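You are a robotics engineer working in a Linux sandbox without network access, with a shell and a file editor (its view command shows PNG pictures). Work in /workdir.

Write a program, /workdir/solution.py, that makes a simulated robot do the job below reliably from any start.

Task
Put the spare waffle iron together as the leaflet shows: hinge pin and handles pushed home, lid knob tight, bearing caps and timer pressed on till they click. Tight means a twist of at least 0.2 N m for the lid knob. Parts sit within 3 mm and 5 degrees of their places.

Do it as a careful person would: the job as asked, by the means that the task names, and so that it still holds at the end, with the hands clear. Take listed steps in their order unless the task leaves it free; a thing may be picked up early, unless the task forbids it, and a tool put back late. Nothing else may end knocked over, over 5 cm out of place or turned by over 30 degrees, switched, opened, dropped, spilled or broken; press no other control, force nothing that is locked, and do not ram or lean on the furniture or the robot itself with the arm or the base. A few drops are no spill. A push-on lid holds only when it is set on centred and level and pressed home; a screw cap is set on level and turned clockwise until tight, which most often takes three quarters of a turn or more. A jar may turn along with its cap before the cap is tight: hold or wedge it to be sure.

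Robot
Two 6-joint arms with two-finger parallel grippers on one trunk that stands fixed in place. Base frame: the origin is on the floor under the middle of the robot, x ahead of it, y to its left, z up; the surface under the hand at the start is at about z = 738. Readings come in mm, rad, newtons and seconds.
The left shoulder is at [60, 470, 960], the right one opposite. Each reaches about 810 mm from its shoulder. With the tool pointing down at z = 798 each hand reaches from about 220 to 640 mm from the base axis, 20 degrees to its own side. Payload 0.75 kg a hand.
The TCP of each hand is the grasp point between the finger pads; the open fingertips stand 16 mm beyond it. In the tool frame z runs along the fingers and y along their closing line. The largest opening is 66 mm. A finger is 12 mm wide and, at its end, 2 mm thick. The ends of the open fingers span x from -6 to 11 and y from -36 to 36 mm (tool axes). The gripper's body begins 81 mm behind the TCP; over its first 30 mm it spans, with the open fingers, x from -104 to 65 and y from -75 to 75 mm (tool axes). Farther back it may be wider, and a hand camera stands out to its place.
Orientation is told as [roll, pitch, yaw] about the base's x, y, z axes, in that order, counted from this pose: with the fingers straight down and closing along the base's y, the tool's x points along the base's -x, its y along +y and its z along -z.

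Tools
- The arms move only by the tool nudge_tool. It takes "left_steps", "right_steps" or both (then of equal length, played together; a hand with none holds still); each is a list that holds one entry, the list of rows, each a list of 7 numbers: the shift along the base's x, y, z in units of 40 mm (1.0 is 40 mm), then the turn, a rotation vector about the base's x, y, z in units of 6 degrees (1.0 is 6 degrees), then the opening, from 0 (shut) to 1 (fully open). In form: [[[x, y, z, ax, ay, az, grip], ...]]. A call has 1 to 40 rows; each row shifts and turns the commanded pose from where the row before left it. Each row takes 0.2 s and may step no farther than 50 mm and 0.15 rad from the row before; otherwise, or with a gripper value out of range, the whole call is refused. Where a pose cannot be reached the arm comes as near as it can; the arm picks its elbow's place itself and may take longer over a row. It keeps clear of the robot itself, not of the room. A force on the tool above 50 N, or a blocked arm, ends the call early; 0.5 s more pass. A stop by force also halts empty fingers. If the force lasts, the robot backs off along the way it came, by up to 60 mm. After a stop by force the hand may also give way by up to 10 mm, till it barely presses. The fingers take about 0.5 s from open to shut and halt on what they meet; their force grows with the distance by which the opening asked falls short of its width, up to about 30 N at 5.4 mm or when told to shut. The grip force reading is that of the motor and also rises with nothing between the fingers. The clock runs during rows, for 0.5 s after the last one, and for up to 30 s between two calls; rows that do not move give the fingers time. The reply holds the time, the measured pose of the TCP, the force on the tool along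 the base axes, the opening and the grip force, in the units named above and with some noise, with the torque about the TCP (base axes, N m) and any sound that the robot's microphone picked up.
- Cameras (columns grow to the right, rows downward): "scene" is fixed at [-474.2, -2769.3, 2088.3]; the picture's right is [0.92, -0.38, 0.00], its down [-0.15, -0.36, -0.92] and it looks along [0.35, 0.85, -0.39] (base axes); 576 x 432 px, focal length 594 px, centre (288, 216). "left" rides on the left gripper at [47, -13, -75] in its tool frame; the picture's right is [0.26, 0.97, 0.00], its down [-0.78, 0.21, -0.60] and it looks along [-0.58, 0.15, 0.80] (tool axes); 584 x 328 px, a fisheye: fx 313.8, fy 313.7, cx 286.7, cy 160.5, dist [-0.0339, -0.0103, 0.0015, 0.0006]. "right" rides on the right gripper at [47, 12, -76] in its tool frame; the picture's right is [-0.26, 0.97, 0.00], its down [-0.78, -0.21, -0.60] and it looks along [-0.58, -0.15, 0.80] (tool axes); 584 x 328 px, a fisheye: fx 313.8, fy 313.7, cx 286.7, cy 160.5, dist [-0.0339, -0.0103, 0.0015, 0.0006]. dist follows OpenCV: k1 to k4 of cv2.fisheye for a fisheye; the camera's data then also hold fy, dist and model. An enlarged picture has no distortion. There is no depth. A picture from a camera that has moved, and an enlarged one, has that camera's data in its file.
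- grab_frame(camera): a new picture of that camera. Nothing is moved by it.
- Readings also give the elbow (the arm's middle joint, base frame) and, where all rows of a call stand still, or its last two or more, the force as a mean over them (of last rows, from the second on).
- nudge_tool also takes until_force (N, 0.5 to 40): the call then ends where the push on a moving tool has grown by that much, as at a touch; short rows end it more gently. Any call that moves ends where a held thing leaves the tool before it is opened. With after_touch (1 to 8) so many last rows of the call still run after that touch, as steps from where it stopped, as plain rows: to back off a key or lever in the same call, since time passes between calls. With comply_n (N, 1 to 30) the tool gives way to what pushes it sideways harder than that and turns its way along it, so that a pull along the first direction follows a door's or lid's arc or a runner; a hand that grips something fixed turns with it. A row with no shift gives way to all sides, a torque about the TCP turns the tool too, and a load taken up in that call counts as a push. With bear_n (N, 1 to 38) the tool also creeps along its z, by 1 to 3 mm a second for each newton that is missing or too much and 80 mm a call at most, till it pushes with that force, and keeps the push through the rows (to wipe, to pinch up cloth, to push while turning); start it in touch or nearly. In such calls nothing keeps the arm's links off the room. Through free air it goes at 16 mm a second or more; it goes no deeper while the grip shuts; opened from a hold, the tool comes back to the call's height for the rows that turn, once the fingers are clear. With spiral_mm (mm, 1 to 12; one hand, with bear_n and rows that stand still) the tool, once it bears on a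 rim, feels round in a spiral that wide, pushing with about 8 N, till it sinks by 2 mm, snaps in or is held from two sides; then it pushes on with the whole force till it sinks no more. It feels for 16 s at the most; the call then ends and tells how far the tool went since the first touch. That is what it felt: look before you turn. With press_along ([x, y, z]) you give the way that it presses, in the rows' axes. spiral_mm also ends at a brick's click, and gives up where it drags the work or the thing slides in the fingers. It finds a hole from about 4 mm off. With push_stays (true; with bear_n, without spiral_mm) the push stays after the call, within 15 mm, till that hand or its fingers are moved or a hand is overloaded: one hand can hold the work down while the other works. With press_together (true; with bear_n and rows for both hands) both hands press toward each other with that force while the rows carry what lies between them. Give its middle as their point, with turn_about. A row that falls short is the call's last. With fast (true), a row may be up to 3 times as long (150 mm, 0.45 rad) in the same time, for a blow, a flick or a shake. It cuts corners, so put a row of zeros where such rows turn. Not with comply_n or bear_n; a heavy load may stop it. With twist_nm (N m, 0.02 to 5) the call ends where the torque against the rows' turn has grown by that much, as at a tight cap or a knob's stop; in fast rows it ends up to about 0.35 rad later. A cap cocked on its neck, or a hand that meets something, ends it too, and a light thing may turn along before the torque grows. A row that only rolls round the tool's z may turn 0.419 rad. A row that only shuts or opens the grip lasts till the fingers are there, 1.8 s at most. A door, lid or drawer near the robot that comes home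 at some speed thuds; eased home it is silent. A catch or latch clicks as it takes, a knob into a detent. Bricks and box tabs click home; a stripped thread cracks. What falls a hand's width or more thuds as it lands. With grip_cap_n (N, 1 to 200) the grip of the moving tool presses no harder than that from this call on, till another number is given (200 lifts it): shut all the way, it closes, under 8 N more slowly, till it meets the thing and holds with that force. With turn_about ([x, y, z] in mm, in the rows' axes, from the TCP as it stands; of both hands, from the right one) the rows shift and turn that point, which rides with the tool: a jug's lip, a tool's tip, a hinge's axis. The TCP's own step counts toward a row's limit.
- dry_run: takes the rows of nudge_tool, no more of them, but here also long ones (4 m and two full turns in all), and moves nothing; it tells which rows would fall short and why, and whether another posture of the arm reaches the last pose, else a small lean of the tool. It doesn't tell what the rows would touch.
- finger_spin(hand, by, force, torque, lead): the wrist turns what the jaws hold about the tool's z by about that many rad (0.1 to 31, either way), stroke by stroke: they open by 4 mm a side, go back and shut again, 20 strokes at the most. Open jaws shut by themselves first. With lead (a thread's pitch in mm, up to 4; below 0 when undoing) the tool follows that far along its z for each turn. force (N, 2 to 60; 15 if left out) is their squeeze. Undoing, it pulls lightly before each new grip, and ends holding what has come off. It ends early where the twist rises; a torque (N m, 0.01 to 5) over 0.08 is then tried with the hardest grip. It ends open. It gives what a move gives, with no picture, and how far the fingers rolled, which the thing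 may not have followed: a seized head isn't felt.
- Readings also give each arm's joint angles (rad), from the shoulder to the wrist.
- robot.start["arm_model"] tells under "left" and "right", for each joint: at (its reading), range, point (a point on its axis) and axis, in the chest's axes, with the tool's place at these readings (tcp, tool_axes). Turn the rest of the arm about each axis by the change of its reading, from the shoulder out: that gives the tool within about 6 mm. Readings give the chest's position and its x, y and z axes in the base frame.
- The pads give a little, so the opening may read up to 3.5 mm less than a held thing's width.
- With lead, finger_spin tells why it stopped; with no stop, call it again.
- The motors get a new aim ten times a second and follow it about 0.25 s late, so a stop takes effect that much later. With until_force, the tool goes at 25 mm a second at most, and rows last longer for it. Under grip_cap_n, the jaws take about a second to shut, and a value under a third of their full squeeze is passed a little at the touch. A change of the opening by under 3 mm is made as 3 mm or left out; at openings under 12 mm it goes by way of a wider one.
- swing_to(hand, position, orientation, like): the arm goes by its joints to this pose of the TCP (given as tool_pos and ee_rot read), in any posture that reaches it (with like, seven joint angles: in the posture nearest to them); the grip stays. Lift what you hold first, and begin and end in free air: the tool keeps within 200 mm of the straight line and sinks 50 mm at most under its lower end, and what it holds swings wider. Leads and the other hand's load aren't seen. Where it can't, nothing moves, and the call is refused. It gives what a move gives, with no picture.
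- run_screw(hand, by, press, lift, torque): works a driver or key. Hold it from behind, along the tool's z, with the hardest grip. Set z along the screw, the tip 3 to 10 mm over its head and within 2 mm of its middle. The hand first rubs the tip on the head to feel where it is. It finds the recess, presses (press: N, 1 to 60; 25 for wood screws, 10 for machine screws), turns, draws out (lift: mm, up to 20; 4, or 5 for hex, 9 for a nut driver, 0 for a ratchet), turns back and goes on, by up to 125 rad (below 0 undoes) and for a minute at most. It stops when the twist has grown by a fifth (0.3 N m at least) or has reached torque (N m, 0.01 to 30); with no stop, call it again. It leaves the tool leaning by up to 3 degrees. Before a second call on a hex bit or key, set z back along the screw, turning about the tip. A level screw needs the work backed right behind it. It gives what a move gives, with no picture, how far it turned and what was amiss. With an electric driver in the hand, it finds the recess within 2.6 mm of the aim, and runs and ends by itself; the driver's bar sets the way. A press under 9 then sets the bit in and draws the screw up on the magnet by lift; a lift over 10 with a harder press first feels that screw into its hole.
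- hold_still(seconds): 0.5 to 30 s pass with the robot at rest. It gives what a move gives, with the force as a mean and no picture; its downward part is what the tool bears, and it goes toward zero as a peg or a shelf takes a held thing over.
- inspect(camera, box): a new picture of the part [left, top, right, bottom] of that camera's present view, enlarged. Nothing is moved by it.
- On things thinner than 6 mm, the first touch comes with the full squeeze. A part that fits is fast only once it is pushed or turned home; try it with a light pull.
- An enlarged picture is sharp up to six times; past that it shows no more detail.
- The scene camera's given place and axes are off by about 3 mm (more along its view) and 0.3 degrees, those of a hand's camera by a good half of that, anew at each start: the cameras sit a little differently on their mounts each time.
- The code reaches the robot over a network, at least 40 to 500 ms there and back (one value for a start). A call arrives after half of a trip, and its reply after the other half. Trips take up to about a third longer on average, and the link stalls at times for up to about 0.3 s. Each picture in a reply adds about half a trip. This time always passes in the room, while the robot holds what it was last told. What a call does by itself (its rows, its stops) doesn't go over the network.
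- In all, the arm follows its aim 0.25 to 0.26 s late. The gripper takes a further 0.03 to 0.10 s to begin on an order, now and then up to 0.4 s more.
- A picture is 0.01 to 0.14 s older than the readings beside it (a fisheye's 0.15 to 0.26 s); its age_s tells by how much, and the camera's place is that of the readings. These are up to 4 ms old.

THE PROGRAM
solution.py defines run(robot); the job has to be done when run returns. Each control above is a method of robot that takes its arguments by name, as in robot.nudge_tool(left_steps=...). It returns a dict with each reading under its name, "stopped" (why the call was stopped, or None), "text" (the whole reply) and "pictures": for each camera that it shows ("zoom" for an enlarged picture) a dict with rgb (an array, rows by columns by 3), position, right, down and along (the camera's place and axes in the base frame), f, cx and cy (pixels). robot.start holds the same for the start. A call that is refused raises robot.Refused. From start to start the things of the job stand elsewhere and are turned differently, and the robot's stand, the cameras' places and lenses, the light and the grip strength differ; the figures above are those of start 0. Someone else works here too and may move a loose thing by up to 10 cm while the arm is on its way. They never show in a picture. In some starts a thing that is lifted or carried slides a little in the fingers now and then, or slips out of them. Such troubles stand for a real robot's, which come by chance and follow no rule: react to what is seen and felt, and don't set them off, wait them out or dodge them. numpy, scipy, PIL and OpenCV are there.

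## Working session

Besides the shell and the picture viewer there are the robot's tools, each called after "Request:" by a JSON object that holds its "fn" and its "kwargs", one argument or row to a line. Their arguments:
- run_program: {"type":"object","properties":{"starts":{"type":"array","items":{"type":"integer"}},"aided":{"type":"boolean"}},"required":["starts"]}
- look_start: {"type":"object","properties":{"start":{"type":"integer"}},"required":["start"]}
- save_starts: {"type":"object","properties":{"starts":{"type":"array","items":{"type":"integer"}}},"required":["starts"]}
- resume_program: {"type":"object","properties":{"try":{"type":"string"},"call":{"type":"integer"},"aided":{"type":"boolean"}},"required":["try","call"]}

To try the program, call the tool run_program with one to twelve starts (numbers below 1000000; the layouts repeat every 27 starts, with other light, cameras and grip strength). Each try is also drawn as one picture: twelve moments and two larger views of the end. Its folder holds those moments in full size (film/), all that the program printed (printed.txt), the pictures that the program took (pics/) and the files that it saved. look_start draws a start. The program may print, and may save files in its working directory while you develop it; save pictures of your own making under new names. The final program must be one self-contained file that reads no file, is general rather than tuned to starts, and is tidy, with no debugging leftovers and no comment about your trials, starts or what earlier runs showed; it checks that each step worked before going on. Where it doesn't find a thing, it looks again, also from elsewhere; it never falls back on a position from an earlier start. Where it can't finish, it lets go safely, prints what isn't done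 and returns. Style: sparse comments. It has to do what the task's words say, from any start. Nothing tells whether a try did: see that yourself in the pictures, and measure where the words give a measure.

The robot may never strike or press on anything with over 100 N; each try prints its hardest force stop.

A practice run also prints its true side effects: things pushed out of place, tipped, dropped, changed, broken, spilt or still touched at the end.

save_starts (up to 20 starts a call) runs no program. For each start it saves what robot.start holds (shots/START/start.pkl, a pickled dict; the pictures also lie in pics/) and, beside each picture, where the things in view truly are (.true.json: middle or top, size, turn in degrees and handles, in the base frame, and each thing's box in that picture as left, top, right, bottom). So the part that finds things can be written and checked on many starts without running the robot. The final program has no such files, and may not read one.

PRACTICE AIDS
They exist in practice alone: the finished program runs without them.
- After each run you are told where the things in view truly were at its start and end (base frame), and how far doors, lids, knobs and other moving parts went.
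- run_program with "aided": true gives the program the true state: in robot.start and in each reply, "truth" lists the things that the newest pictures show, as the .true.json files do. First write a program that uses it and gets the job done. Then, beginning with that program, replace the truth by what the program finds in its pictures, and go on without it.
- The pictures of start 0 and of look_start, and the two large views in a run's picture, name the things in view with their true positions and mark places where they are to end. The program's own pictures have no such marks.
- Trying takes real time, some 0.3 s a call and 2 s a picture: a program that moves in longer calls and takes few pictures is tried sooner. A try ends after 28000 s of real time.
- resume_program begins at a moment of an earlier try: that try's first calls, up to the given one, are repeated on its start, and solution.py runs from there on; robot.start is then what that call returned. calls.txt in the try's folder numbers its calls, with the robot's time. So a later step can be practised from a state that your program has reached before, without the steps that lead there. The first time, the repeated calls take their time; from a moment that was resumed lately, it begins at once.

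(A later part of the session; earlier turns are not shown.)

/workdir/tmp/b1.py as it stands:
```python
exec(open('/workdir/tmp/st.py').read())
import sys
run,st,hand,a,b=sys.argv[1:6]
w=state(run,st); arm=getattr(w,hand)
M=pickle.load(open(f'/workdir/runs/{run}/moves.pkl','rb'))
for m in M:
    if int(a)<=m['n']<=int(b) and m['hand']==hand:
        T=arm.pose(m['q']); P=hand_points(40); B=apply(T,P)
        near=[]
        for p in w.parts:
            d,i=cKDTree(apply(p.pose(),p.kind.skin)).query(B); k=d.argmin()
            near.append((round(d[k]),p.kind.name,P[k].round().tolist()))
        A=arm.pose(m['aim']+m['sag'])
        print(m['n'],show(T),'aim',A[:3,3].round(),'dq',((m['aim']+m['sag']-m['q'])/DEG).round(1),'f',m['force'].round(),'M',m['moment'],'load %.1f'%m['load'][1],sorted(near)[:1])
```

```bash
cd /workdir && awk '/#### attempt done=9/{f=1} f' runs/058_start63/out.txt | grep -E "lid|!!|adv|held|==|TROUBLE|####" | cut -c1-200 | head -60; sed -n '920,940p' runs/058_start63/calls.txt | cut -c1-100; cat vv.py | head -30
```

```text
#### attempt done=9 lid c923 t1705 cpu198
== take lid right c923 r 299 tilt 20 slant 0
    v925 r lid           ok  m0.69 n238 s 1.6 d(1.5 0.4 0.1 | 0.1 -0.1 0.0) err [15.23  3.63  1.75] 0.3
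    v925 r lid knob      ok  m0.79 n 36 s 2.4 d(0.3 -0.1 -0.6 | -0.1 0.0 0.0) err [13.45  6.19  1.57] -0.0
      adv c929 r F0.0 left 1.0 off (0.4 0.4 1.2 | -0.1 -0.1 0.0) w39.0 f[-2.  0.  4.] dq[ 0.7  0.5  0.3  0.2 -0.4  0.2]
    v932 r lid           ok  m0.73 n177 s24.3 d(7.7 0.1 -8.3 | 0.1 -10.2 0.4) err [13.94 -1.08 24.87] 0.8
   held w23.8 (0.7 -0.1 1.2 | -0.0 9.9 -0.3)
   !! call 934 nudge_tool {'stopped': 'stopped in row 21 (right hand): the held thing left the tool; the commanded pose is now the measured one'}
    v940 l lid           BAD m0.48 n234 s25.5 d(-1.0 -4.7 -15.2 | 1.1 -2.5 0.3) err [  4.62 135.6   13.1 ] 9.6
    v940 l lid           BAD m0.51 n232 s16.4 d(-0.8 -3.4 -18.0 | 0.9 -1.5 0.7) err [  4.62 135.6   13.1 ] 9.6
    v940 l lid           ok  m0.52 n238 s 4.4 d(1.1 -5.0 -18.3 | -0.3 -2.7 -1.6) err [ -0.39 134.87  -5.15] 8.0
    v941 r lid           BAD m0.49 n 77 s17.8 d(1.5 1.9 -1.8 | 0.1 -0.5 -1.0) err [ -0.29 134.72  -5.24] 8.0
   REPORT c941 lid vs seat (-1.6 -6.2 -18.2 | -0.2 -2.8 -1.7) truth [333.0, -301.0, 896.0] z[861.0, 932.0] yaw -103.0 tilt 3
TROUBLE c941 Trouble('the lid slipped out') | <lambda> do_step fit_lid install line_up make_way travel send send
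    v943 r lid           BAD m0.41 n229 s17.4 d(6.1 2.9 -2.2 | 0.5 0.6 0.3) err [ -0.29 134.72  -5.24] 8.0
    v944 l lid           ok  m0.52 n235 s 1.1 d(0.1 0.7 -0.6 | 0.1 0.2 0.2) err [ -0.08 134.81  -5.57] 8.2
    v945 r lid           BAD m0.31 n231 s 8.7 d(1.7 1.1 -1.5 | -0.0 -0.3 -0.1) err [ -0.1  134.72  -5.59] 8.1
   REPORT c945 lid vs seat (-2.2 -5.5 -18.5 | 0.1 -2.6 -1.5) truth [333.0, -301.0, 896.0] z[861.0, 932.0] yaw -103.0 tilt 3
   REPORT c945 lid vs seat (-1.4 -5.6 -18.5 | 0.1 -2.6 -1.6) truth [333.0, -301.0, 896.0] z[861.0, 932.0] yaw -103.0 tilt 3
    v947 l lid           ok  m0.52 n236 s 0.3 d(-0.0 0.2 -0.3 | 0.1 0.2 0.4) err [  0.02 134.81  -5.79] 8.6
    v948 r lid           BAD m0.31 n271 s 5.6 d(0.9 0.4 -0.9 | -0.1 -0.5 -0.6) err [  0.06 134.79  -5.78] 8.6
   REPORT c948 lid vs seat (-1.5 -5.5 -18.7 | 0.4 -2.4 -1.2) truth [333.0, -301.0, 896.0] z[861.0, 932.0] yaw -103.0 tilt 3
    v951 l lid           ok  m0.48 n268 s 1.6 d(0.7 0.7 -1.3 | -0.3 0.5 0.3) err [  0.84 133.65  -6.55] 8.9
    v952 r lid           BAD m0.29 n271 s16.6 d(1.3 1.9 -2.2 | 0.6 -0.3 -0.0) err [  0.71 134.06  -6.57] 8.9
   REPORT c952 lid vs seat (-0.9 -5.1 -19.6 | 0.1 -1.9 -0.8) truth [333.0, -301.0, 896.0] z[861.0, 932.0] yaw -103.0 tilt 3
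TROUBLE c952 Trouble('the lid does not sit in its place') | <lambda> do_step fit_lid insist
== take lid right c954 r 429 tilt 2 slant 0
    v956 r lid           BAD m0.45 n232 s 6.4 d(4.0 4.6 -1.5 | 0.1 -0.0 -0.8) err [  1.49 133.75  -6.59] 8.8
    v956 r lid           BAD m0.42 n230 s 7.4 d(5.4 4.2 -1.0 | 0.4 0.5 1.3) err [  1.49 133.75  -6.59] 8.8
    v956 r lid           BAD m0.41 n224 s 2.7 d(3.8 4.6 -1.6 | 0.3 -0.2 2.1) err [  1.49 133.75  -6.59] 8.8
LOST c956 lid
TROUBLE c956 Trouble('the lid is not where it was') | <lambda> do_step fit_lid install fetch take take reach_for sight
=== look right [ 344. -168.  880.] turn 0 c958 cpu 212 ['lid']
=== look right [ 400. -560.  738.] turn 0 c960 cpu 213 ['lid']
      try v962 lid           r0.48 no   m0.47 n108 s 0.3 tint 1.00 sh[0.19 0.79 1.   0.69] f[0.26 0.41 0.56 0.52] at [ 561. -800.]  true hinge pin 251 mm -80 deg
      try v962 lid           r0.48 no   m0.45 n109 s 2.6 tint 1.00 sh[0.41 0.77 1.   0.71] f[0.33 0.31 0.66 0.6 ] at [ 562. -772.]  true hinge pin 228 mm -90 deg
      try v962 lid           r0.47 no   m0.44 n109 s 1.9 tint 1.00 sh[0.4  0.76 1.   0.71] f[0.31 0.32 0.66 0.6 ] at [ 562. -771.]  true hinge pin 227 mm -90 deg
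=== look right [ 690. -620.  738.] turn 0 c962 cpu 214 ['lid']
      try v964 lid           r0.55 no   m0.46 n121 s 1.0 tint 1.00 sh[0.73 0.6  0.89 1.  ] f[0.4  0.43 0.63 0.73] at [ 730. -796.]  true hinge pin 362 mm -127 deg
      try v964 lid           r0.41 no   m0.43 n128 s 2.1 tint 1.00 sh[0.44 0.61 1.   1.  ] f[0.21 0.41 0.61 0.45] at [ 676. -805.]  true hinge pin 327 mm -92 deg
      try v964 lid           r0.36 no   m0.37 n120 s 2.0 tint 1.00 sh[0.25 0.72 1.   0.69] f[0.28 0.37 0.45 0.49] at [ 721. -795.]  true hinge pin 355 mm -94 deg
=== look right [ 640. -360.  738.] turn 0 c964 cpu 215 ['lid']
    v966 r lid knob      ok  m0.81 n 41 s 1.2 d(-0.2 -0.3 0.1 | 0.0 0.0 0.1) err [13.3   6.16  1.69] 0.0
      try v966 lid           r0.34 no   m0.36 n125 s 1.4 tint 1.00 sh[1.   0.89 0.05 0.31] f[0.32 0.38 0.72 0.47] at [ 591. -780.]  true hinge pin 251 mm -117 deg
=== look right [ 590. -150.  738.] turn 0 c967 cpu 218 ['lid']
    v969 r lid knob      ok  m0.77 n 44 s 0.4 d(-0.1 -0.0 0.1 | -0.0 0.0 0.0) err [13.28  6.17  1.71] -0.0
=== look right [ 380. -260.  738.] turn 0 c969 cpu 219 ['lid']
    v971 r lid knob      BAD m0.01 n 34 s 0.2 d(-0.0 0.0 -0.0 | -0.0 0.0 -0.0) err [13.24  6.26  1.73] 0.0
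=== look right [380. -80. 738.] turn 0 c971 cpu 220 ['lid']
    v973 r lid knob      BAD m0.01 n 36 s 0.1 d(0.0 0.0 0.0 | 0.0 -0.0 0.0) err [13.23  6.26  1.77] -0.0
=== look right [ 345. -258.  860.] turn 0 c973 cpu 222 ['lid']
    v975 r lid knob      BAD m0.00 n 36 s 0.1 d(-0.0 -0.0 -0.0 | -0.0 0.0 -0.0) err [13.23  6.27  1.81] 0.0
LOST c975 lid knob
=== look left [400. 260. 738.] turn 0 c979 cpu 224 ['lid', 'lid knob']
      try v981 lid           r0.33 no   m0.30 n133 s 1.1 tint 1.00 sh[0.21 1.   1.   0.69] f[0.02 0.16 0.53 0.59] at [411. 584.]  true bearing block 552 mm 92 deg
=== look left [680. 380. 738.] turn 0 c984 cpu 226 ['lid', 'lid knob']
      try v986 lid           r0.38 no   m0.37 n138 s 0.3 tint 1.00 sh[0.34 0.65 0.98 0.74] f[0.05 0.36 0.53 0.54] at [510. 574.]  true bearing block 561 mm 173 deg
      try v986 lid           r0.31 no   m0.34 n116 s 1.4 tint 1.00 sh[0.85 1.   1.   0.85] f[0.38 0.26 0.35 0.45] at [885. 182.]  true handle 552 mm -97 deg
=== look left [630. 140. 738.] turn 0 c989 cpu 228 ['lid', 'lid knob']
      try v991 lid           r0.46 no   m0.40 n116 s 0.7 tint 1.00 sh[0.   0.81 1.   0.69] f[0.   0.18 0.51 0.65] at [599. 577.]  true bearing block 595 mm 93 deg
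920 1702.9 s nudge_tool
921 1704.7 s nudge_tool
922 1704.9 s grab_frame
923 1705.5 s inspect
924 1714.1 s nudge_tool
925 1714.2 s grab_frame
926 1716.6 s nudge_tool
927 1717.9 s nudge_tool
928 1719.8 s nudge_tool
929 1721.2 s nudge_tool
930 1722.9 s nudge_tool
931 1725.2 s nudge_tool
932 1725.3 s grab_frame
933 1737.7 s nudge_tool
934 1742.9 s nudge_tool
935 1743.8 s swing_to
936 1744.8 s nudge_tool
937 1746.5 s nudge_tool
938 1748.8 s nudge_tool
939 1750.6 s nudge_tool
940 1750.8 s grab_frame
import sys,glob,cv2,numpy as np
d=sys.argv[1]; fs=sorted(glob.glob(f'runs/{d}/v*.jpg')); cols=int(sys.argv[2]); k=float(sys.argv[3])
if len(sys.argv)>4:
    sel=[]
    for a in sys.argv[4:]:
        lo,hi=(a.split('-')+[a])[:2]; sel+=[f for f in fs if int(lo)<=int(f[-8:-4])<=int(hi)]
    fs=sel
ims=[cv2.imread(f) for f in fs]; ims=[cv2.resize(i,None,fx=k,fy=k,interpolation=cv2.INTER_AREA if k<1 else cv2.INTER_CUBIC) for i in ims]
rows=[]
for i in range(0,len(ims),cols):
    r=ims[i:i+cols]; h=max(x.shape[0] for x in r); w=max(x.shape[1] for x in ims)
    M=np.zeros((h,w*cols,3),np.uint8)
    for j,x in enumerate(r): M[:x.shape[0],j*w:j*w+x.shape[1]]=x
    rows.append(M)
cv2.imwrite('tmp/a.png',np.vstack(rows)); print(len(ims))
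```

```bash
cd /workdir && cat src/l_fit.py
```

```text
# ---------------------------------------------------------------- bringing a part to its seat

class Seat:
    """Where a part belongs on its base; it goes in along way for depth mm, of which the hand leaves short."""

    def __init__(self, kind, base, local, depth, way=-EZ, mouth=(0, 0, 0), short=0.0, over=28):
        self.kind, self.base, self.local, self.depth, self.short = kind, base, local, depth, short
        self.local_way, self.mouth, self.over, self.part = way, vec(*mouth), over, None

    def way(self):
        return self.base.pose()[:3, :3] @ self.local_way

    def across(self, angle):
        return rot(angle * self.way()) @ self.base.pose()[:3, :3] @ np.roll(self.local_way, 1)

    def pose(self, out=0.0):
        return shifted(self.base.pose() @ self.local, -out * self.way())

    def spot(self):
        return apply(self.pose(self.depth), self.mouth)

    def tool(self, out=0.0):
        """The pose of the tool that holds the part so far out."""
        return self.pose(out) @ inv(self.part.local)

    def out(self):
        return (self.pose() - self.part.pose())[:3, 3] @ self.way()

    def aside(self, point=(0, 0, 0)):
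        off = apply(self.part.pose(), point) - apply(self.pose(), point)
        return off - (off @ self.way()) * self.way()

    def turned(self):
        D = inv(self.pose()) @ self.part.pose()
        yaw = wrap(yaw_of(D), 2 * np.pi / self.kind.turns) if self.kind.turns else 0
        return np.hypot(np.arccos(min(1.0, D[2, 2])), yaw) / DEG

    def holds(self, out, aside=4.0, turned=9.0):
        return self.out() < out and np.linalg.norm(self.aside(self.kind.centre)) < aside and self.turned() < turned


class Fitter(Workplace):
    def plan(self, seat, arms, grips):
        places = [(0, T) for T in alike(seat.kind, seat.pose(seat.short))]
        return self.choose(arms, seat.part, grips, places, -(seat.depth - seat.short + 30) * seat.way())

    def relay(self, seat, arms, grips):
        """Lays a part down where a hand can take it straight to its seat."""
        part = seat.part
        yaw = yaw_of(inv(self.axes) @ seat.pose())
        rests = [flat(0, 0, 0, yaw + a * DEG) for a in ((0, -25, 25, -50, 50) if part.kind.turns else (0,))]
        giver = min(SIDE, key=lambda hand: outreach(hand, part.pose()))
        rate = lambda T: (abs(outreach(arms[0].hand, T) - 450) / 100 + max(0, outreach(giver, T) - 640) / 20
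                          + np.linalg.norm((T - part.pose())[:2, 3]) / 400)
        places = sorted(((rate(T) - min(spare, 20) / 40, T) for spare, T in self.spots(part, rests, 25)),
                        key=lambda p: p[0])
        good = []
        for cost, T in places[:600:15]:
            if plan := self.as_if(part, T, lambda: self.plan(seat, arms, grips)):
                good += [(cost + plan[0], B) for B in alike(part.kind, T)[::1 if part.kind.turns else 4]]
        self.shift_to(part, self.arms, good)

    def fetch(self, seat, arms, grips=None):
        self.stand_up(seat.part)
        grips = grips or every_grip(seat.kind)
        plan = self.plan(seat, arms, grips)
        if plan is None or plan[0] > 2.5:
            self.relay(seat, arms, grips)
            plan = self.plan(seat, arms, grips)
        if plan is None:
            raise Trouble(f"no way to bring the {seat.kind.name} to its seat")
        _, arm, grip, place = plan
        seat.local = inv(seat.base.pose()) @ shifted(place, seat.short * seat.way())
        self.take(arm, seat.part, grip)
        return arm

    def watch(self, eye, spot):
        """Brings a free hand to where its camera shows a spot."""
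        arm = self.other(eye)
        if eye.watched is not None and np.linalg.norm(eye.watched - spot) < 30:
            return True
        around_spot = spot + 14 * np.vstack([np.eye(3), -np.eye(3)])
        screens = [(hand_shape(arm.width), inv(arm.pose()))] + [
            (p.shape, inv(p.pose())) for p in self.parts if p is not arm.held]
        for distances in ((230, 290), (360, 440), (540,)):
            rated = []
            for far in distances:
                for k, T in enumerate(self.viewpoints(eye, spot, far, (32, 22, 45))[:40:2]):
                    at = (T @ eye.eye.local)[:3, 3]
                    hidden = np.any([s.hides(apply(B, around_spot + 12 * unit(at - spot)), apply(B, at))
                                     for s, B in screens], axis=0)
                    rated.append((hidden.mean() + 0.02 * k + far / 600, T))
            if self.go_to_any(eye, [T for _, T in sorted(rated, key=lambda r: r[0])]):
                eye.watched = spot
                return True
        return False

    def study(self, arm, seat, sway=0.5):
        """Measures the held part against the work, with both cameras."""
        part = arm.held
        self.doubt_hold(arm, sway * arm.hold.sway)
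        seen = work_seen = False
        for view in self.pictures((arm, self.other(arm)), (seat.spot() + part.centre()) / 2, part.kind.field):
            seen |= bool(self.measure(view, part) if seen and part.kind in SMALL else self.measure_held(view, arm))
            work_seen |= self.measure_work(view)
        if not (seen and work_seen):
            raise Trouble(f"the {part.kind.name} is not seen against its seat")

    def look_over(self, arm, part):
        poses = self.viewpoints(arm, part.centre(), 190 + part.shape.size, (55, 40, 70))
        return self.go_to_any(arm, poses[self.belief.dice.randint(8):] + poses)

    def review(self, seat):
        """Measures a part that has been let go against the rest of the work, if need be from other places."""
        part, seen = seat.part, False
        arms = sorted(self.arms, key=lambda a: gap(a.pose(), part.pose())[0])
        self.unsettle()
        for eyes in (arms, arms[:1], arms[1:]):
            if eyes is arms or self.look_over(eyes[0], part):
                for view in self.pictures(eyes, part.centre(), part.kind.field):
                    self.measure_work(view, part)
                    seen |= bool(self.measure(view, part) if seen else self.search(
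                        view, [part], lambda k: part.loosen(spread(1, 1, 1, 0.8, 0.8, 0.8) * k * k)))
            if seen:
                return self.report(seat)
        raise self.lose(part)

    def find_work(self):
        for arm in self.arms[::-1] * 2:
            self.unsettle(2)
            if self.look_over(arm, self.frame) and self.measure_work(self.picture(arm), leeways=(3, 8, 20, 40)):
                return
            self.rest(arm)
        raise Trouble("the frame is not seen")

    def line_up(self, arm, seat):
        at = lambda out: seat.tool(seat.depth + out)
        self.make_way(arm, at(seat.over))
        self.watch(self.other(arm), seat.spot())
        self.study(arm, seat, 1.0)
        if gap(arm.pose(), at(seat.over))[0] > 18:
            self.make_way(arm, at(seat.over))
        self.glide(arm, at(9), 5)
        self.settle(arm, lambda: at(7), 1.0, 3)
        self.study(arm, seat)
        self.glide(arm, at(4), 3)
        arm.touching = seat.base

    def enter(self, arm, seat):
        """Finds the mouth of the seat, if need be in hops around where it is seen."""
        for k in range(14):
            at = lambda out: shifted(seat.tool(seat.depth + out), 0.75 * np.sqrt(k) * seat.across(2.4 * k))
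            if k:
                self.relax(arm)
                self.glide(arm, at(4), 2)
                if k % 4 == 1:
                    self.unsettle()
                    self.study(arm, seat, 1.5)
                self.settle(arm, lambda: at(3), 0.6, 2)
            if self.advance(arm, lambda: at(-6), seat.way(), 2.0, near=1.5, step=3.0) < 2.5:
                return True
        return False

    def wiggle(self, arm, seat):
        """Frees a part that has jammed on its way in."""
        T, pivot = seat.tool(seat.out() - 2), seat.spot() + seat.way() * (seat.depth - seat.out()) / 2
        sides = [seat.across(a) * min(1, a / 2, 2 * np.pi - a / 2) for a in np.arange(1, 25) * np.pi / 6]
        self.play(arm, [pose(pivot, rot(2 * DEG * d)) @ shifted(T, 1.5 * d - pivot) for d in sides], 2 * seat.way())

    def slide_in(self, arm, seat, most_jams=3):
        """Pushes on gently, in stages, as the frame slides on the table under a few newtons."""
        jams, push = 0, 5.0 if seat.local_way[2] else 2.8
        while True:
            aim = seat.short if seat.out() < seat.short + 28 else seat.out() - 20
            self.advance(arm, lambda: seat.tool(aim), seat.way(), push, 0 if aim else 2.0, step=3.5)
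            self.unsettle()
            self.study(arm, seat, 1.5)
            self.report(seat)
            if seat.out() < seat.short + (2.0 if seat.local_way[2] else 1.0):
                return True
            if seat.out() > aim + 3 * (aim > seat.short):
                jams += 1
                if jams > most_jams:
                    return False
                self.wiggle(arm, seat)

    def true_up(self, arm, seat, within, point=(0, 0, 0)):
        """Shifts a part that rests loosely on its seat to the middle of it."""
        arm.borne /= 3
        for _ in range(3):
            self.relax(arm)
            self.study(arm, seat, 1.0)
            self.report(seat)
            off = seat.aside(point)
            if np.linalg.norm(off) < within:
                break
            goal = shifted(arm.pose(), -off)
            self.advance(arm, lambda: goal, -unit(off), 3.0, near=0.4, step=1.5)
            self.unsettle(0.5)

    def back_out(self, arm, seat):
        self.relax(arm)
        arm.borne = seat.kind.weight
        self.glide(arm, shifted(arm.pose(), (seat.out() - seat.depth - 15) * seat.way()), 3)
        arm.touching = None
        self.unsettle(3)

    def release(self, arm, seat):
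        out = 0 if seat.local_way[2] else seat.out()
        aside = seat.aside() @ seat.base.pose()[:3, :3] * (arm.touching is None)
        local = shifted(seat.local, aside - out * seat.local_way)
        seat.part.fitted = True
        self.let_go(arm, seat.base, local, spread(*1.5 + 2 * np.abs(seat.local_way), 2, 2, 2))
        self.review(seat)

    def install(self, seat, arms, go_in, grips=None):
        """Fetches the part, brings it in by go_in(arm) and lets go of it."""
        if seat.part.fitted:
            return self.review(seat)
        arm = self.fetch(seat, arms, grips)
        try:
            for _ in range(3):
                self.line_up(arm, seat)
                if go_in(arm):
                    return self.release(arm, seat)
                self.back_out(arm, seat)
            raise Trouble(f"the {seat.kind.name} does not go in")
        except Trouble:
            if arm.held and arm.touching and arm.has_hold():
                self.back_out(arm, seat)
            raise

    def sits(self, seat, *limits):
        """Whether a part is within some limits of its seat; a near miss is measured again from other places."""
        for arm in sorted(self.arms, key=lambda arm: outreach(arm.hand, seat.pose())):
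            near_miss = not seat.holds(*limits) and seat.holds(*(limit + 3 for limit in limits))
            if near_miss and self.look_over(arm, seat.part):
                seat.part.loosen(spread(1, 1, 1, 0.8, 0.8, 0.8))
                self.review(seat)
        return seat.holds(*limits)

    def report(self, seat):
        pass

    def press(self, arms, seat, presses, force):
        """Presses a part down with the fingertips till it clicks."""
        arm, grip = self.handiest(arms, seat.part, presses)
        clicks = self.clicks
        self.reach_for(arm, seat.part, grip)
        if self.clicks == clicks:
            self.advance(arm, lambda: seat.pose() @ grip.T, -EZ, force, force)
        self.relax(arm)
        self.draw_back(arm, grip.opening)
        seat.part.put(seat.base, seat.local, spread(0.6, 0.6, 1.0, 2, 2, 1))

    def holds_fast(self, seat):
        """Tries a part with a light pull."""
        arm, grip = self.handiest(self.arms, seat.part, every_grip(seat.kind))
        self.reach_for(arm, seat.part, grip)
        self.set_grip(arm, 0)
        goal, pops = shifted(arm.pose(), 5 * EZ), self.pops
        short = self.advance(arm, lambda: goal, EZ, 1.0, step=2.0)
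        self.relax(arm)
        self.draw_back(arm, grip.opening)
        return short > 2.5 and self.pops == pops

    def poke(self, arm, seat, face):
        """Pushes a part to its stop with the tips of the shut fingers."""
        _, grip = self.handiest([arm], seat.part, pokes_at(face - 5 * seat.local_way, seat.local_way))
        self.reach_for(arm, seat.part, grip)
        self.advance(arm, lambda: seat.pose(-7) @ grip.T, seat.way(), 2.8, step=3.0)
        self.relax(arm)
        self.glide(arm, shifted(arm.pose(), -8 * seat.way()), 4)
        self.draw_back(arm, 0)
        seat.part.put(seat.base, seat.local, spread(*0.8 + 3 * np.abs(seat.local_way), 2, 2, 2))
        self.review(seat)
```

```bash
cd /workdir && cat src/h_world.py
```

```text
# ---------------------------------------------------------------- moving and looking

class Trouble(Exception):
    """A step that did not work."""


class Missing(Trouble):
    """A part that is nowhere to be seen."""


class Part(Body):
    def __init__(self, belief, kind, parent, local, cov):
        super().__init__(belief, parent, local, cov, kind.shape)
        self.kind, self.fitted, self.trust, self.sense, self.rested = kind, False, 1, 0.0, local

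    def centre(self):
        return apply(self.pose(), self.shape.middle)

    def rides_on(self, body):
        return self.parent is body or (isinstance(self.parent, Part) and self.parent.rides_on(body))


def alike(kind, T):
    """All poses in which a part looks as at T."""
    turns = kind.turns or 24
    return [T @ flat(0, 0, 0, 2 * np.pi * k / turns) for k in range(turns)]


def seen_from(T, cov):
    """A covariance given at the pose T of a body's axes, in the body's own axes."""
    return adjoint(T) @ cov @ adjoint(T).T


def lying(local, shift, turn):
    return seen_from(pose(R=local[:3, :3].T), spread(shift, shift, 0.15, 0.05, 0.05, turn))


class Room:
    """What one arm and its load have to keep clear of."""

    def __init__(self, world, arm, partner=True, without=()):
        self.arm, self.floor, self.partner = arm, world.table.local[2, 3], partner
        other = world.other(arm)
        things = [apply(p.pose(), p.kind.skin) for p in world.parts if not p.rides_on(arm) and p not in without]
        self.things = cKDTree(np.vstack([world.leaflet] + things), balanced_tree=False)
        self.other_hand = cKDTree(apply(other.pose(), hand_points(other.width)))
        self.other_limbs = cKDTree(other.limbs())

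    def from_partner(self, q, P=None):
        P, limbs = apply(self.arm.pose(q), hand_points(66))[::3] if P is None else P, self.arm.limbs(q)
        return min(nearest(self.other_hand, P, 65).min() - 25, nearest(self.other_limbs, P, 110).min() - 70,
                   nearest(self.other_hand, limbs, 110).min() - 70, nearest(self.other_limbs, limbs, 150).min() - 110)

    def clearance(self, q, width, load=None):
        """How far the arm at q stays from everything, up to 40 mm; load is points in the tool's axes."""
        P = hand_points(width)
        slack = np.clip(-0.12 * (P[:, 2] + 15), 0, 9)
        if load is not None:
            P, slack = np.vstack([P, load]), np.r_[slack, np.minimum(0.08 * np.linalg.norm(load, axis=1), 12)]
        P = apply(self.arm.pose(q), P)
        apart = np.min([nearest(self.things, P, 50), P[:, 2] - self.floor, from_platform(P)], axis=0) - slack
        return min(self.from_partner(q, P[::3]) if self.partner else 40, apart.min(),
                   nearest(self.things, self.arm.limbs(q), 90).min() - 50, 40)


def nearest(tree, points, most):
    return tree.query(points, distance_upper_bound=most)[0]


class Rig:
    """The robot with what it knows of the table."""

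    def __init__(self, robot):
        self.robot, self.belief = robot, Belief()
        self.left, self.right = self.arms = [Arm(hand, robot.start, self.belief) for hand in SIDE]
        self.table = Body(self.belief, None, flat(0, 0, 740), spread(0, 0, 7, 0, 0, 0))
        self.parts, self.lost, self.leaflet = [], [], np.zeros((1, 3))
        self.clicks = self.pops = self.tries = 0

    def other(self, arm):
        return self.right if arm is self.left else self.left

    def note(self, reply):
        for arm in self.arms:
            arm.note(reply)
        self.reply = reply
        heard = str(reply.get("heard"))
        self.clicks += heard.count("snap") + heard.count("click")
        self.pops += heard.count("pop")
        return reply

    def send(self, plans, **how):
        """Plays rows for one or both arms; False if they were cut short."""
        count = max(len(rows) for rows in plans.values())
        for arm in plans:
            self.get_in_step(arm)
        for first in range(0, count, 40):
            steps = {arm.hand + "_steps": [(rows + arm.still(count - len(rows)))[first:first + 40]]
                     for arm, rows in plans.items()}
            reply = self.note(self.robot.nudge_tool(**steps, **how))
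            if reply["stopped"] or any("out of reach" in key for key in reply):
                for arm in self.arms:
                    arm.lose_track()
                for arm in self.arms:
                    if arm.held and "left the tool" in str(reply["stopped"]) and f"{arm.hand} hand" in reply["stopped"]:
                        arm.slipped = True
                        raise Trouble(f"the {arm.held.kind.name} slipped out")
                return False
        return True

    def get_in_step(self, arm):
        """Rows count from the robot's own aim; a swing on the spot makes that known again."""
        T, arm.astray = arm.astray, None
        if T is not None:
            try:
                self.note(self.robot.swing_to(
                    hand=arm.hand, position=T[:3, 3].tolist(), like=np.insert(arm.q, 2, 0).tolist(),
                    orientation=Rotation.from_matrix(T[:3, :3] @ DOWN).as_euler("xyz").tolist()))
            except self.robot.Refused:
                arm.astray = arm.command

    def set_grip(self, arm, width):
        arm.grip = float(np.clip(width / 66, 0, 1))
        self.send({arm: arm.still(4)})

    def line(self, arm, A, B, step):
        far, turned = gap(A, B)
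        n = int(max(far / step, turned * 300 / step)) + 1
        path = [arm.joints(blend(A, B, (k + 1) / n), 0.0) for k in range(n)]
        return None if any(q is None for q in path) else path

    def glide(self, arm, T, step=12.0, **how):
        """A straight move of the tool."""
        path = None if T is None else self.line(arm, arm.pose(), T, step)
        if path is None:
            raise Trouble(f"the {arm.hand} hand does not reach")
        free = self.send({arm: arm.rows(path) + arm.still(2)}, **how)
        if free and arm.touching is None:
            arm.learn()
        return free

    def play(self, arm, poses, push=(0, 0, 0)):
        """Goes through some poses, a row for each, with a steady push."""
        path = [arm.joints(T, 0.0) for T in poses]
        if any(q is None for q in path):
            raise Trouble(f"the {arm.hand} hand does not reach")
        arm.pushing = vec(*push)
        self.send({arm: arm.rows(path, [arm.pushing] * len(path)) + arm.still(1)})

    def settle(self, arm, goal, within=0.8, tries=4):
        """Repeats small moves till the tool is at the pose that goal() gives."""
        for _ in range(tries):
            far, turned = gap(arm.pose(), goal())
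            if far < within and turned < within * DEG:
                break
            self.glide(arm, goal(), 6.0)

    def load_of(self, arm):
        carried = [apply(inv(arm.pose()) @ p.pose(), p.kind.coarse) for p in self.parts if p.rides_on(arm)]
        return thinned(np.vstack(carried), 12.0) if carried else None

    def raised(self, arm, T, height):
        """A pose above T, drawn in towards the shoulder as far as it has to be."""
        inward = unit((shoulder(arm.hand) - T[:3, 3]) * (1, 1, 0))
        return next((B for B in (shifted(T, height * EZ + inward * d) for d in range(0, 200, 20))
                     if arm.joints(B) is not None), None)

    def climb(self, arm, q, aside, height, step):
        """Legs that lead from q a step aside and then straight up; None if they are out of reach."""
        legs, A = [], arm.pose(q)
        for shift, up in ((aside, min(height, 25) * (any(aside) and not aside[2])), (0 * aside, height)):
            if any(shift) or up:
                B = self.raised(arm, shifted(A, shift), up)
                legs.append(None if B is None else self.line(arm, A, B, step))
                if legs[-1] is None:
                    return None
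                A = B
        return legs

    def route(self, arm, q, room):
        """Legs of a way to q: up, across by the joints and down, with a step aside where that is needed."""
        load, step = self.load_of(arm), 34.0 if arm.held is None else 24.0
        width, dice, heights = max(arm.width, 66 * arm.grip), self.belief.dice, (0, 50, 110, 180, 260)
        ends = [(arm.pose(e)[:3, 3], min(room.clearance(e, width, load), 26) - 2) for e in (arm.q, q)]
        ways = [(-back * arm.pose()[:3, 2], a, 0 * EZ, b) for back in (0, 35)
                for a, b in sorted(((a, b) for a in heights for b in heights), key=sum)]
        ways += [(vec(*dice.randn(2), 0) * (50 + k / 2), dice.choice(heights),
                  vec(*dice.randn(2), 0) * 70 * (k % 3 == 2), dice.choice(heights)) for k in range(240)]
        best = (-99, None)
        for aside, up, beside, down in ways:
            rise, fall = self.climb(arm, arm.q, aside, up, 0.7 * step), self.climb(arm, q, beside, down, 0.7 * step)
            if rise is None or fall is None:
                continue
            a, fall = rise[-1][-1] if rise else arm.q, sum(fall, [q])[::-1]
            n = int(max(np.abs(fall[0] - a) * (650, 650, 500, 300, 300, 270)) / step) + 1
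            legs = rise + [list(np.linspace(a, fall[0], n + 1)[1:]), fall[1:]]
            path = sum(legs, [])
            worst = min([0] + [4 * (STRENGTH - arm.effort(p, arm.borne))
                               for before, p in zip([arm.q] + path, path) if arm.borne and p[1] < before[1]])
            for p in path[2::4] + path[::4] + path[1::2]:
                if worst < best[0]:
                    break
                need = min([26] + [c + 0.18 * np.linalg.norm(arm.pose(p)[:3, 3] - at) for at, c in ends])
                worst = min(worst, (room.clearance(p, width, load) - need) / (2 + 0.45 * max(need, 0)))
            if worst > best[0]:
                best = worst, legs
            if best[0] > -0.25 * any(aside) - 0.01:
                break
        return best[1] if best[0] > -1 - 0.3 * self.tries else None

    def travel(self, arm, T):
        q = arm.joints(T)
        legs = None if q is None else self.route(arm, q, Room(self, arm))
        if legs is None:
            raise Trouble(f"no free way for the {arm.hand} hand")
        arm.watched = None
        rows = sum((arm.rows(leg) + arm.still(2) for leg in legs if leg), [])
        if not self.send({arm: rows}) or arm.force[2] > 18 or gap(arm.pose(), T)[0] > 50:
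            arm.lose_track()
            self.get_in_step(arm)
            raise Trouble(f"the {arm.hand} hand was stopped on its way")
        arm.learn()

    def rest(self, arm):
        T = pose((280, 480 * SIDE[arm.hand], 1030), DOWN)
        if arm.touching is None and gap(arm.pose(), T)[0] > 40:
            self.travel(arm, T)

    def viewpoints(self, arm, target, distance, steepness, pixel=(290, 115)):
        """Reachable tool poses that show the target from the given steepness, the handiest first."""
        ray = arm.eye.local[:3, :3] @ arm.lens.T[:3, :3].T @ arm.lens.rays(pixel)
        side = unit(np.cross(ray, EX))
        M = np.array([ray, side, np.cross(ray, side)])
        outward, found = np.arctan2(*(target - shoulder(arm.hand))[1::-1]), []
        for elevation in steepness:
            for bearing in outward + np.arange(-90, 91, 15) * DEG:
                for roll in (0, -0.5, 0.5):
                    R = rz(bearing) @ ry(elevation * DEG) @ rx(roll) @ M
                    T = pose(target - R @ (ray * distance + arm.eye.local[:3, 3]), R)
                    q = arm.joints(T, 0.12)
                    if q is not None and from_platform(np.linspace(target, target - R @ ray * distance, 20)).min() > 30:
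                        found.append((abs(q[3]) + 0.5 * abs(q[5]) + 0.015 * abs(elevation - steepness[0]), T))
        return [T for _, T in sorted(found, key=lambda f: f[0])]

    def go_to_any(self, arm, poses):
        room = Room(self, arm)
        for T in poses:
            if room.clearance(arm.joints(T), 66, self.load_of(arm)) > 25:
                try:
                    self.travel(arm, T)
                    return True
                except Trouble:
                    pass
        return False

    def picture(self, arm, at=None, size=None):
        """A view of the hand's camera; if a point is given, enlarged to so many mm around it."""
        limit, half = vec(*arm.lens.rgb.shape[1::-1]), np.inf
        if at is not None:
            P = apply(inv(arm.eye.pose()), at)
            half = max(size / 2 * arm.lens.f[0] / np.linalg.norm(P), 45)
        if half > 0.7 * limit[1]:
            pic = self.robot.grab_frame(camera=arm.hand)["pictures"][arm.hand]
        else:
            half = min(half, limit[1] / 2)
            middle = np.clip(arm.lens.pixels(P), half, limit - half)
            box = np.r_[middle - half, middle + half].astype(int).tolist()
            pic = self.robot.inspect(camera=arm.hand, box=box)["pictures"]["zoom"]
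        view = View(pic)
        view.arm = arm
        arm.mask(view)
        return view

    def pictures(self, arms, at, size):
        """Views of a point by those hands that have it before their cameras."""
        for arm in arms:
            P = apply(inv(arm.eye.pose()), at)
            off = np.abs(arm.lens.pixels(P) - arm.lens.c) - 0.3 * size * arm.lens.f[0] / np.linalg.norm(P)
            if np.all(off < arm.lens.c) and np.linalg.norm(P) < 700:
                yield self.picture(arm, at, size)

    def in_the_way(self, view, part):
        back, other = inv(view.arm.eye.pose()), self.other(view.arm)
        sight = unit(apply(back, part.centre()))
        near = [(p.shape, back @ p.pose()) for p in self.parts if p is not part and np.linalg.norm(
            np.cross(sight, apply(back, p.centre()))) < p.shape.size + part.shape.size]
        return near + [(hand_shape(other.width), back @ other.pose())]

    def expect(self, view, part):
        C, _, S = self.belief.relative(view.arm.eye, part)
        return Fit(view, part.shape, C, S, self.in_the_way(view, part))

    def measure(self, view, part, least=0.41):
        """Fits a part to a view and takes that in; None if the view does not show enough of it."""
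        fit = self.expect(view, part)
        if fit.trace().weight.sum() < 14:
            return None
        fit = fit.best(self.belief.dice)
        good = bool(fit.shown > 12 and fit.match - 0.006 * fit.strain > least and fit.strain < 35)
        if good:
            self.belief.take(view.arm.eye, part, fit)
        self.record(view, part, fit, good)
        return good

    def record(self, view, part, fit, good):
        pass

    def search(self, view, parts, loosen, leeways=(3, 8)):
        """Measures parts; if none of them fits, again with the leeway that loosen gives."""
        results = [self.measure(view, p) for p in parts]
        if any(results) or all(r is None for r in results):
            return any(results)
        kept = self.belief.P.copy()
        for much in leeways:
            loosen(much)
            if any([self.measure(view, p, 0.46 + 0.004 * much) for p in parts]):
                return True
        self.belief.P = kept
        return False

    def unsettle(self, much=1.0):
        """A touch may have shifted the work, and its parts within their play."""
        play = {FRAME: spread(1, 1, 0.02, 0.01, 0.01, 0.4) * much ** 2, HOUSING: spread(0.5, 0.1, 0.1, 0.2, 0.03, 0.03),
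                LID: seen_from(pose((-116, 0, 10)), spread(0.3, 0.3, 0.1, 0.1, 0.05, 0.5))}
        for part in self.parts:
            if part.fitted:
                part.loosen(play.get(part.kind, spread(0.2, 0.2, 0.1, 0.2, 0.2, 0.3)))

    def measure_work(self, view, but=None, leeways=(3, 8)):
        """Measures what is built so far, beginning with the parts that show most."""
        shown = {p: self.expect(view, p).trace(2000).weight.sum() for p in self.parts if p.fitted and p is not but}
        built = sorted((p for p in shown if shown[p] >= 14), key=lambda p: -shown[p])
        seen = self.search(view, built[:2], self.unsettle, leeways)
        return any([self.measure(view, p) for p in built[2:]]) or seen

    def lose(self, part):
        self.parts.remove(part)
        self.lost.append(part)
        part.fitted = False
        return Trouble(f"the {part.kind.name} is not where it was")

    def calibrate_mount(self, arm):
        for width in (40, 66):
            self.set_grip(arm, width)
            view = self.picture(arm, arm.pose()[:3, 3], 95)
            view.free = view.rgb.max(2) > 0
            C, _, S = self.belief.relative(arm.eye, arm.fingers)
            fit = Fit(view, finger_edges(arm.width), C, S).best(self.belief.dice)
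            if fit.match > 0.45:
                self.belief.take(arm.eye, arm.fingers, fit)
            self.record(view, arm.fingers, fit, fit.match > 0.45)
```

```bash
cd /workdir && grep -n "def has_hold" -A6 src/f_arm.py; grep -n "slipped" src/*.py | cut -c1-160; python tmp/b1.py 058_start63 s9 right 928 938; python tmp/b1.py 058_start54 s9 right 949 958
```

```text
115:    def has_hold(self):
116-        return not self.slipped and self.width > max(self.hold.width - 6, 0.4 * self.hold.width)
117-
118-    def load(self, q):
119-        return weight_torques(self.hand, q) + torques(self.hand, q, -EZ * self.borne, self.borne_at)
120-
121-    def effort(self, q, weight):
src/dev_log.py:176:        arm.eased = arm.watched = None; arm.slipped = False
src/f_arm.py:92:        self.borne, self.borne_at, self.slipped = 0.0, np.zeros(3), False
src/f_arm.py:116:        return not self.slipped and self.width > max(self.hold.width - 6, 0.4 * self.hold.width)
src/h_world.py:108:                        arm.slipped = True
src/h_world.py:109:                        raise Trouble(f"the {arm.held.kind.name} slipped out")
src/j_hands.py:189:        arm.hold, arm.slipped = grip, False
src/j_hands.py:246:            raise Trouble(f"the {arm.held.kind.name} slipped out")
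src/l_pair.py:144:            raise Trouble(f"the {part.kind.name} slipped out")
src/l_pair.py:177:            arm.held, arm.slipped, arm.touching = part, False, None
src/l_pair.py:233:        """Takes hold again of the end that has slipped from one hand, and lifts it as it was."""
928 (356.3 -507.8 794.7 | -179.8 20.0 -93.5) aim [ 352. -502.  791.] dq [ 0.8  0.4  0.6  0.2 -0.4  0.2] f [ 2. -2.  5.] M [0.16 0.24 0.15] load 4.9 [(5, 'lid', [8.0, 20.0, 16.0])]
929 (358.0 -504.8 791.5 | -179.9 19.8 -93.6) aim [ 356. -501.  788.] dq [ 0.7  0.5  0.3  0.2 -0.4  0.2] f [-2.  0.  4.] M [0.17 0.27 0.2 ] load 4.9 [(2, 'lid', [8.0, 20.0, 16.0])]
930 (357.5 -504.6 791.4 | 179.9 19.9 -93.9) aim [ 356. -501.  788.] dq [ 0.7  0.5  0.3  0.2 -0.5  0.1] f [-8.  2.  7.] M [-0.24 -0.46 -0.21] load 4.9 [(2, 'lid', [8.0, 20.0, 16.0])]
931 (355.4 -501.9 819.2 | 179.6 20.2 -93.8) aim [ 358. -501.  824.] dq [ 0.6 -1.  -0.1 -0.3 -0.1  0.6] f [ -0.   0. -15.] M [-0.3  -0.27 -0.11] load 6.1 [(18, 'lid', [8.0, -20.0, 16.0])]
936 (349.2 -175.9 1016.1 | -178.5 30.7 -93.0) aim [ 347. -175. 1016.] dq [ 0.1 -0.1  0.2  0.4 -0.  -0.3] f [ 3.  3. -2.] M [ 0.22 -0.19 -0.15] load 4.8 [(87, 'bossed grid', [8.0, -20.0, 16.0])]
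937 (349.2 -175.9 1016.1 | -178.5 30.7 -93.1) aim [ 347. -175. 1016.] dq [ 0.1 -0.1  0.2  0.4 -0.  -0.4] f [ 3.  2. -2.] M [ 0.19 -0.25 -0.15] load 4.8 [(87, 'bossed grid', [8.0, -20.0, 16.0])]
938 (344.1 -188.4 1043.2 | -178.2 30.7 -92.7) aim [ 345. -189. 1049.] dq [-0.2 -0.6 -0.3  0.   0.1  0.1] f [ 1.  1. -6.] M [ 0.24 -0.19 -0.12] load 4.5 [(116, 'bossed grid', [8.0, -20.0, 16.0])]
949 (442.1 -544.5 792.9 | -179.8 0.0 -76.8) aim [ 437. -546.  788.] dq [-0.3  0.7  0.1 -0.3  0.5  0.2] f [2. 1. 5.] M [ 0.15  0.25 -0.04] load 6.6 [(3, 'lid', [8.0, 20.0, 16.0])]
950 (441.9 -545.0 791.1 | 179.9 0.1 -76.8) aim [ 440. -547.  788.] dq [-0.3  0.6 -0.2 -0.2  0.3  0.1] f [-10.   2.   5.] M [-0.04 -0.22 -0.02] load 6.6 [(2, 'lid', [8.0, -20.0, 16.0])]
951 (442.5 -545.5 791.1 | 179.9 0.1 -76.8) aim [ 440. -547.  788.] dq [-0.3  0.5 -0.  -0.2  0.3  0.1] f [-9.  2.  4.] M [-0.01 -0.47 -0.06] load 6.6 [(2, 'lid', [-2.0, -21.0, 16.0])]
952 (440.7 -545.2 820.8 | 179.6 0.2 -77.1) aim [ 444. -548.  828.] dq [-0.2 -0.9 -0.3 -0.2  0.2 -0.1] f [  1.  -0. -14.] M [-0.16 -0.3  -0.11] load 8.5 [(21, 'lid', [8.0, -20.0, 16.0])]
956 (270.9 -259.4 1045.4 | -171.0 3.8 -109.7) aim [ 268. -262. 1045.] dq [ 0.1 -0.7  0.7 -0.1  0.   0.3] f [6. 7. 2.] M [ 0.01 -0.14  0.04] load 3.5 [(165, 'bossed grid', [-2.0, -21.0, 16.0])]
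958 (352.6 -547.9 1137.7 | -177.9 -10.8 168.9) aim [ 354. -547. 1135.] dq [ 0.1  0.3  0.1  0.1 -0.2  0.2] f [-9.  3. -7.] M [-0.12 -0.21  0.  ] load 4.8 [(279, 'handle', [-2.0, 21.0, 16.0])]
```

```bash
cd /workdir && rm -f tmp/a.png; python vv.py 058_start63 2 1.0 925 932 940 941 944 956; cat src/dev_log.py | sed -n '1,80p'
```

```text
6


import pickle, time, copy
np.set_printoptions(suppress=True, precision=2, linewidth=200)
OUT = open("out.txt", "w")
def say(*a):
    print(*a, file=OUT, flush=True)
NAMES = {'waffle iron frame': (FRAME, 0), 'drip pan': (PAN, 0), 'bearing block': (BLOCK, 0), 'iron housing': (HOUSING, -41), 'eared waffle grid': (EARED, 0),
         'bossed waffle grid': (BOSSED, 0), 'iron lid': (LID, -62.5), 'hinge pin': (PIN, 0), 'iron handle': (HANDLE, 0), 'bearing cap': (CAP, 0), 'lid knob': (KNOB, 0), 'clip-on timer': (TIMER, 0)}
def true_parts(reply):
    return [(NAMES[t['name']][0], flat(*t['centre'][:2], t['foot_top_z'][0], t['yaw'] * DEG) @ flat(NAMES[t['name']][1], 0, 0), t) for t in reply.get('truth', []) if t['name'] in NAMES]
def show(T):
    return '(%.1f %.1f %.1f | %.1f %.1f %.1f)' % (*T[:3, 3], *Rotation.from_matrix(T[:3, :3]).as_euler('xyz', degrees=True))
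class Spy:
    def __init__(self, robot):
        self.robot, self.start, self.Refused, self.n, self.truth, self.pic = robot, robot.start, robot.Refused, 0, true_parts(robot.start), None
    def __getattr__(self, name):
        def call(**kw):
            r = getattr(self.robot, name)(**kw); self.n += 1
            if r.get('truth'):
                new = true_parts(r)
                for k in {k for k, _, _ in new}:
                    mine, old = [t for t in new if t[0] is k], [t for t in self.truth if t[0] is k]
                    for t in mine:
                        if old: old.pop(int(np.argmin([gap(o[1], t[1])[0] for o in old])))
                    self.truth = [t for t in self.truth if t[0] is not k] + mine + old
            if r.get('pictures'): self.pic = list(r['pictures'].values())[0]
            extra = {k: v for k, v in r.items() if not k.startswith(("left_", "right_", "chest", "stopped in")) and k not in ("text", "pictures", "truth", "time", "head pan, tilt") and v is not None and 'times;' not in k and 'joints allow' not in k and k not in ('taken', 'stops so far')}
            if extra: say('   !! call', self.n, name, str(extra)[:420])
            return r
        return call
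class Logged:
    views = None
    def picture(self, arm, *a, **k):
        view = super().picture(arm, *a, **k)
        self.flush(); self.cur = (self.robot.n, view, [])
        if self.views is not None:
            self.views.append(dict(n=self.robot.n, hand=arm.hand, pic=self.robot.pic, reply={k: v for k, v in self.reply.items() if k not in ('pictures', 'truth')}, eye=arm.eye.pose(), truth=[(k.name, T) for k, T, t in self.robot.truth]))
        return view
    def flush(self):
        if getattr(self, 'cur', None):
            n, view, marks = self.cur
            im = (255 * (view.rgb / 255.) ** 0.75).astype(np.uint8); im[~view.free] = im[~view.free] // 2 + np.uint8([0, 0, 60])
            for uv, good in marks:
                for u in uv: cv2.circle(im, tuple(np.round(u * 8).astype(int)), 4, (0, 255, 0) if good else (255, 0, 255), -1, cv2.LINE_AA, 3)
            cv2.putText(im, '%d %s' % (n, view.arm.hand), (3, 14), 0, 0.5, (255, 255, 0))
            cv2.imwrite('v%04d.jpg' % n, im[..., ::-1], [cv2.IMWRITE_JPEG_QUALITY, 90]); self.cur = None
    def record(self, view, part, fit, good):
        if getattr(self, 'cur', None) and self.cur[1] is view: self.cur[2].append((fit.trace().uv, good))
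        name = part.kind.name if hasattr(part, 'kind') else 'fingers'
        err = ''
        ts = [T for k, T, t in self.robot.truth if hasattr(part, 'kind') and k is part.kind]
        if ts:
            P = part.pose(); T = min(ts, key=lambda T: np.linalg.norm(T[:3, 3] - P[:3, 3]))
            err = 'err %s %.1f' % (P[:3, 3] - T[:3, 3], wrap(yaw_of(P) - yaw_of(T), 2 * np.pi / part.kind.turns if part.kind.turns else 1e-9) / DEG)
        say('    v%d %s %-13s %s m%.2f n%3d s%4.1f d%s %s' % (self.robot.n, view.arm.hand[0], name, 'ok ' if good else 'BAD', fit.match, fit.shown, fit.strain, show(inv(fit.C0) @ fit.C), err))
    def noted(self, view, trials):
        for t in sorted(trials, key=lambda t: -t.rank)[:4]:
            fit, kind = t.fit, t.kind
            if t.rank > 0.3:
                P = view.arm.eye.pose() @ fit.C
                k, B, _ = min(self.robot.truth, key=lambda t: np.linalg.norm(t[1][:2, 3] - P[:2, 3]), default=(kind, P, 0))
                say('      try v%d %-13s r%.2f %s m%.2f n%3d s%4.1f tint %.2f sh%s f%s at %s  true %s %.0f mm %.0f deg' % (self.robot.n, kind.name, t.rank, 'GOOD' if t.good else 'no  ', fit.match, fit.shown, fit.strain, tint(view, kind, fit.C), *by_pieces(fit, kind), P[:2, 3].round(), k.name, np.linalg.norm(B[:2, 3] - P[:2, 3]), wrap(yaw_of(P) - yaw_of(B), 2 * np.pi / (kind.turns or 99)) / DEG))
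    def noted_end(self, view, part, k, pixels, shown):
        say('      end v%d k%d px %.0f shown %.2f sense %.2f' % (self.robot.n, k, pixels, shown, part.sense))
    def advanced(self, arm, goal, way, force):
        say('      adv c%d %s F%.1f left %.1f off %s w%.1f f%s dq%s' % (self.robot.n, arm.hand[0], force, (goal()[:3, 3] - arm.pose()[:3, 3]) @ way, show(pose(arm.pose()[:3, 3] - goal()[:3, 3], arm.pose()[:3, :3] @ goal()[:3, :3].T)), arm.width, arm.force.round(), ((arm.aim + arm.sag(arm.q) - arm.q) / DEG).round(1)))
    def take(self, arm, part, grip):
        T = part.pose() @ grip.T
        say('== take', part.kind.name, arm.hand, 'c%d r %.0f tilt %.0f slant %.0f' % (self.robot.n, np.linalg.norm((T[:3, 3] - shoulder(arm.hand))[:2]), np.arccos(-T[2, 2] * .99999) / DEG, grip.slant / DEG))
        super().take(arm, part, grip)
        say('   held w%.1f' % arm.width, show(inv(pose(PAD)) @ part.local @ grip.shut @ pose(PAD)))
    moves = None
    def send(self, plans, **how):
        r = super().send(plans, **how)
        if self.moves is not None:
            for arm in plans:
                self.moves.append(dict(n=self.robot.n, hand=arm.hand, q=arm.q.copy(), aim=arm.aim.copy(), side=arm.side.copy(), load=arm.load(arm.q), free=arm.touching is None and r, bias=arm.bias.copy(), force=arm.force, moment=np.array(self.reply[arm.hand + '_moment']), sag=arm.sag(arm.q), pushing=arm.pushing))
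        return r
```

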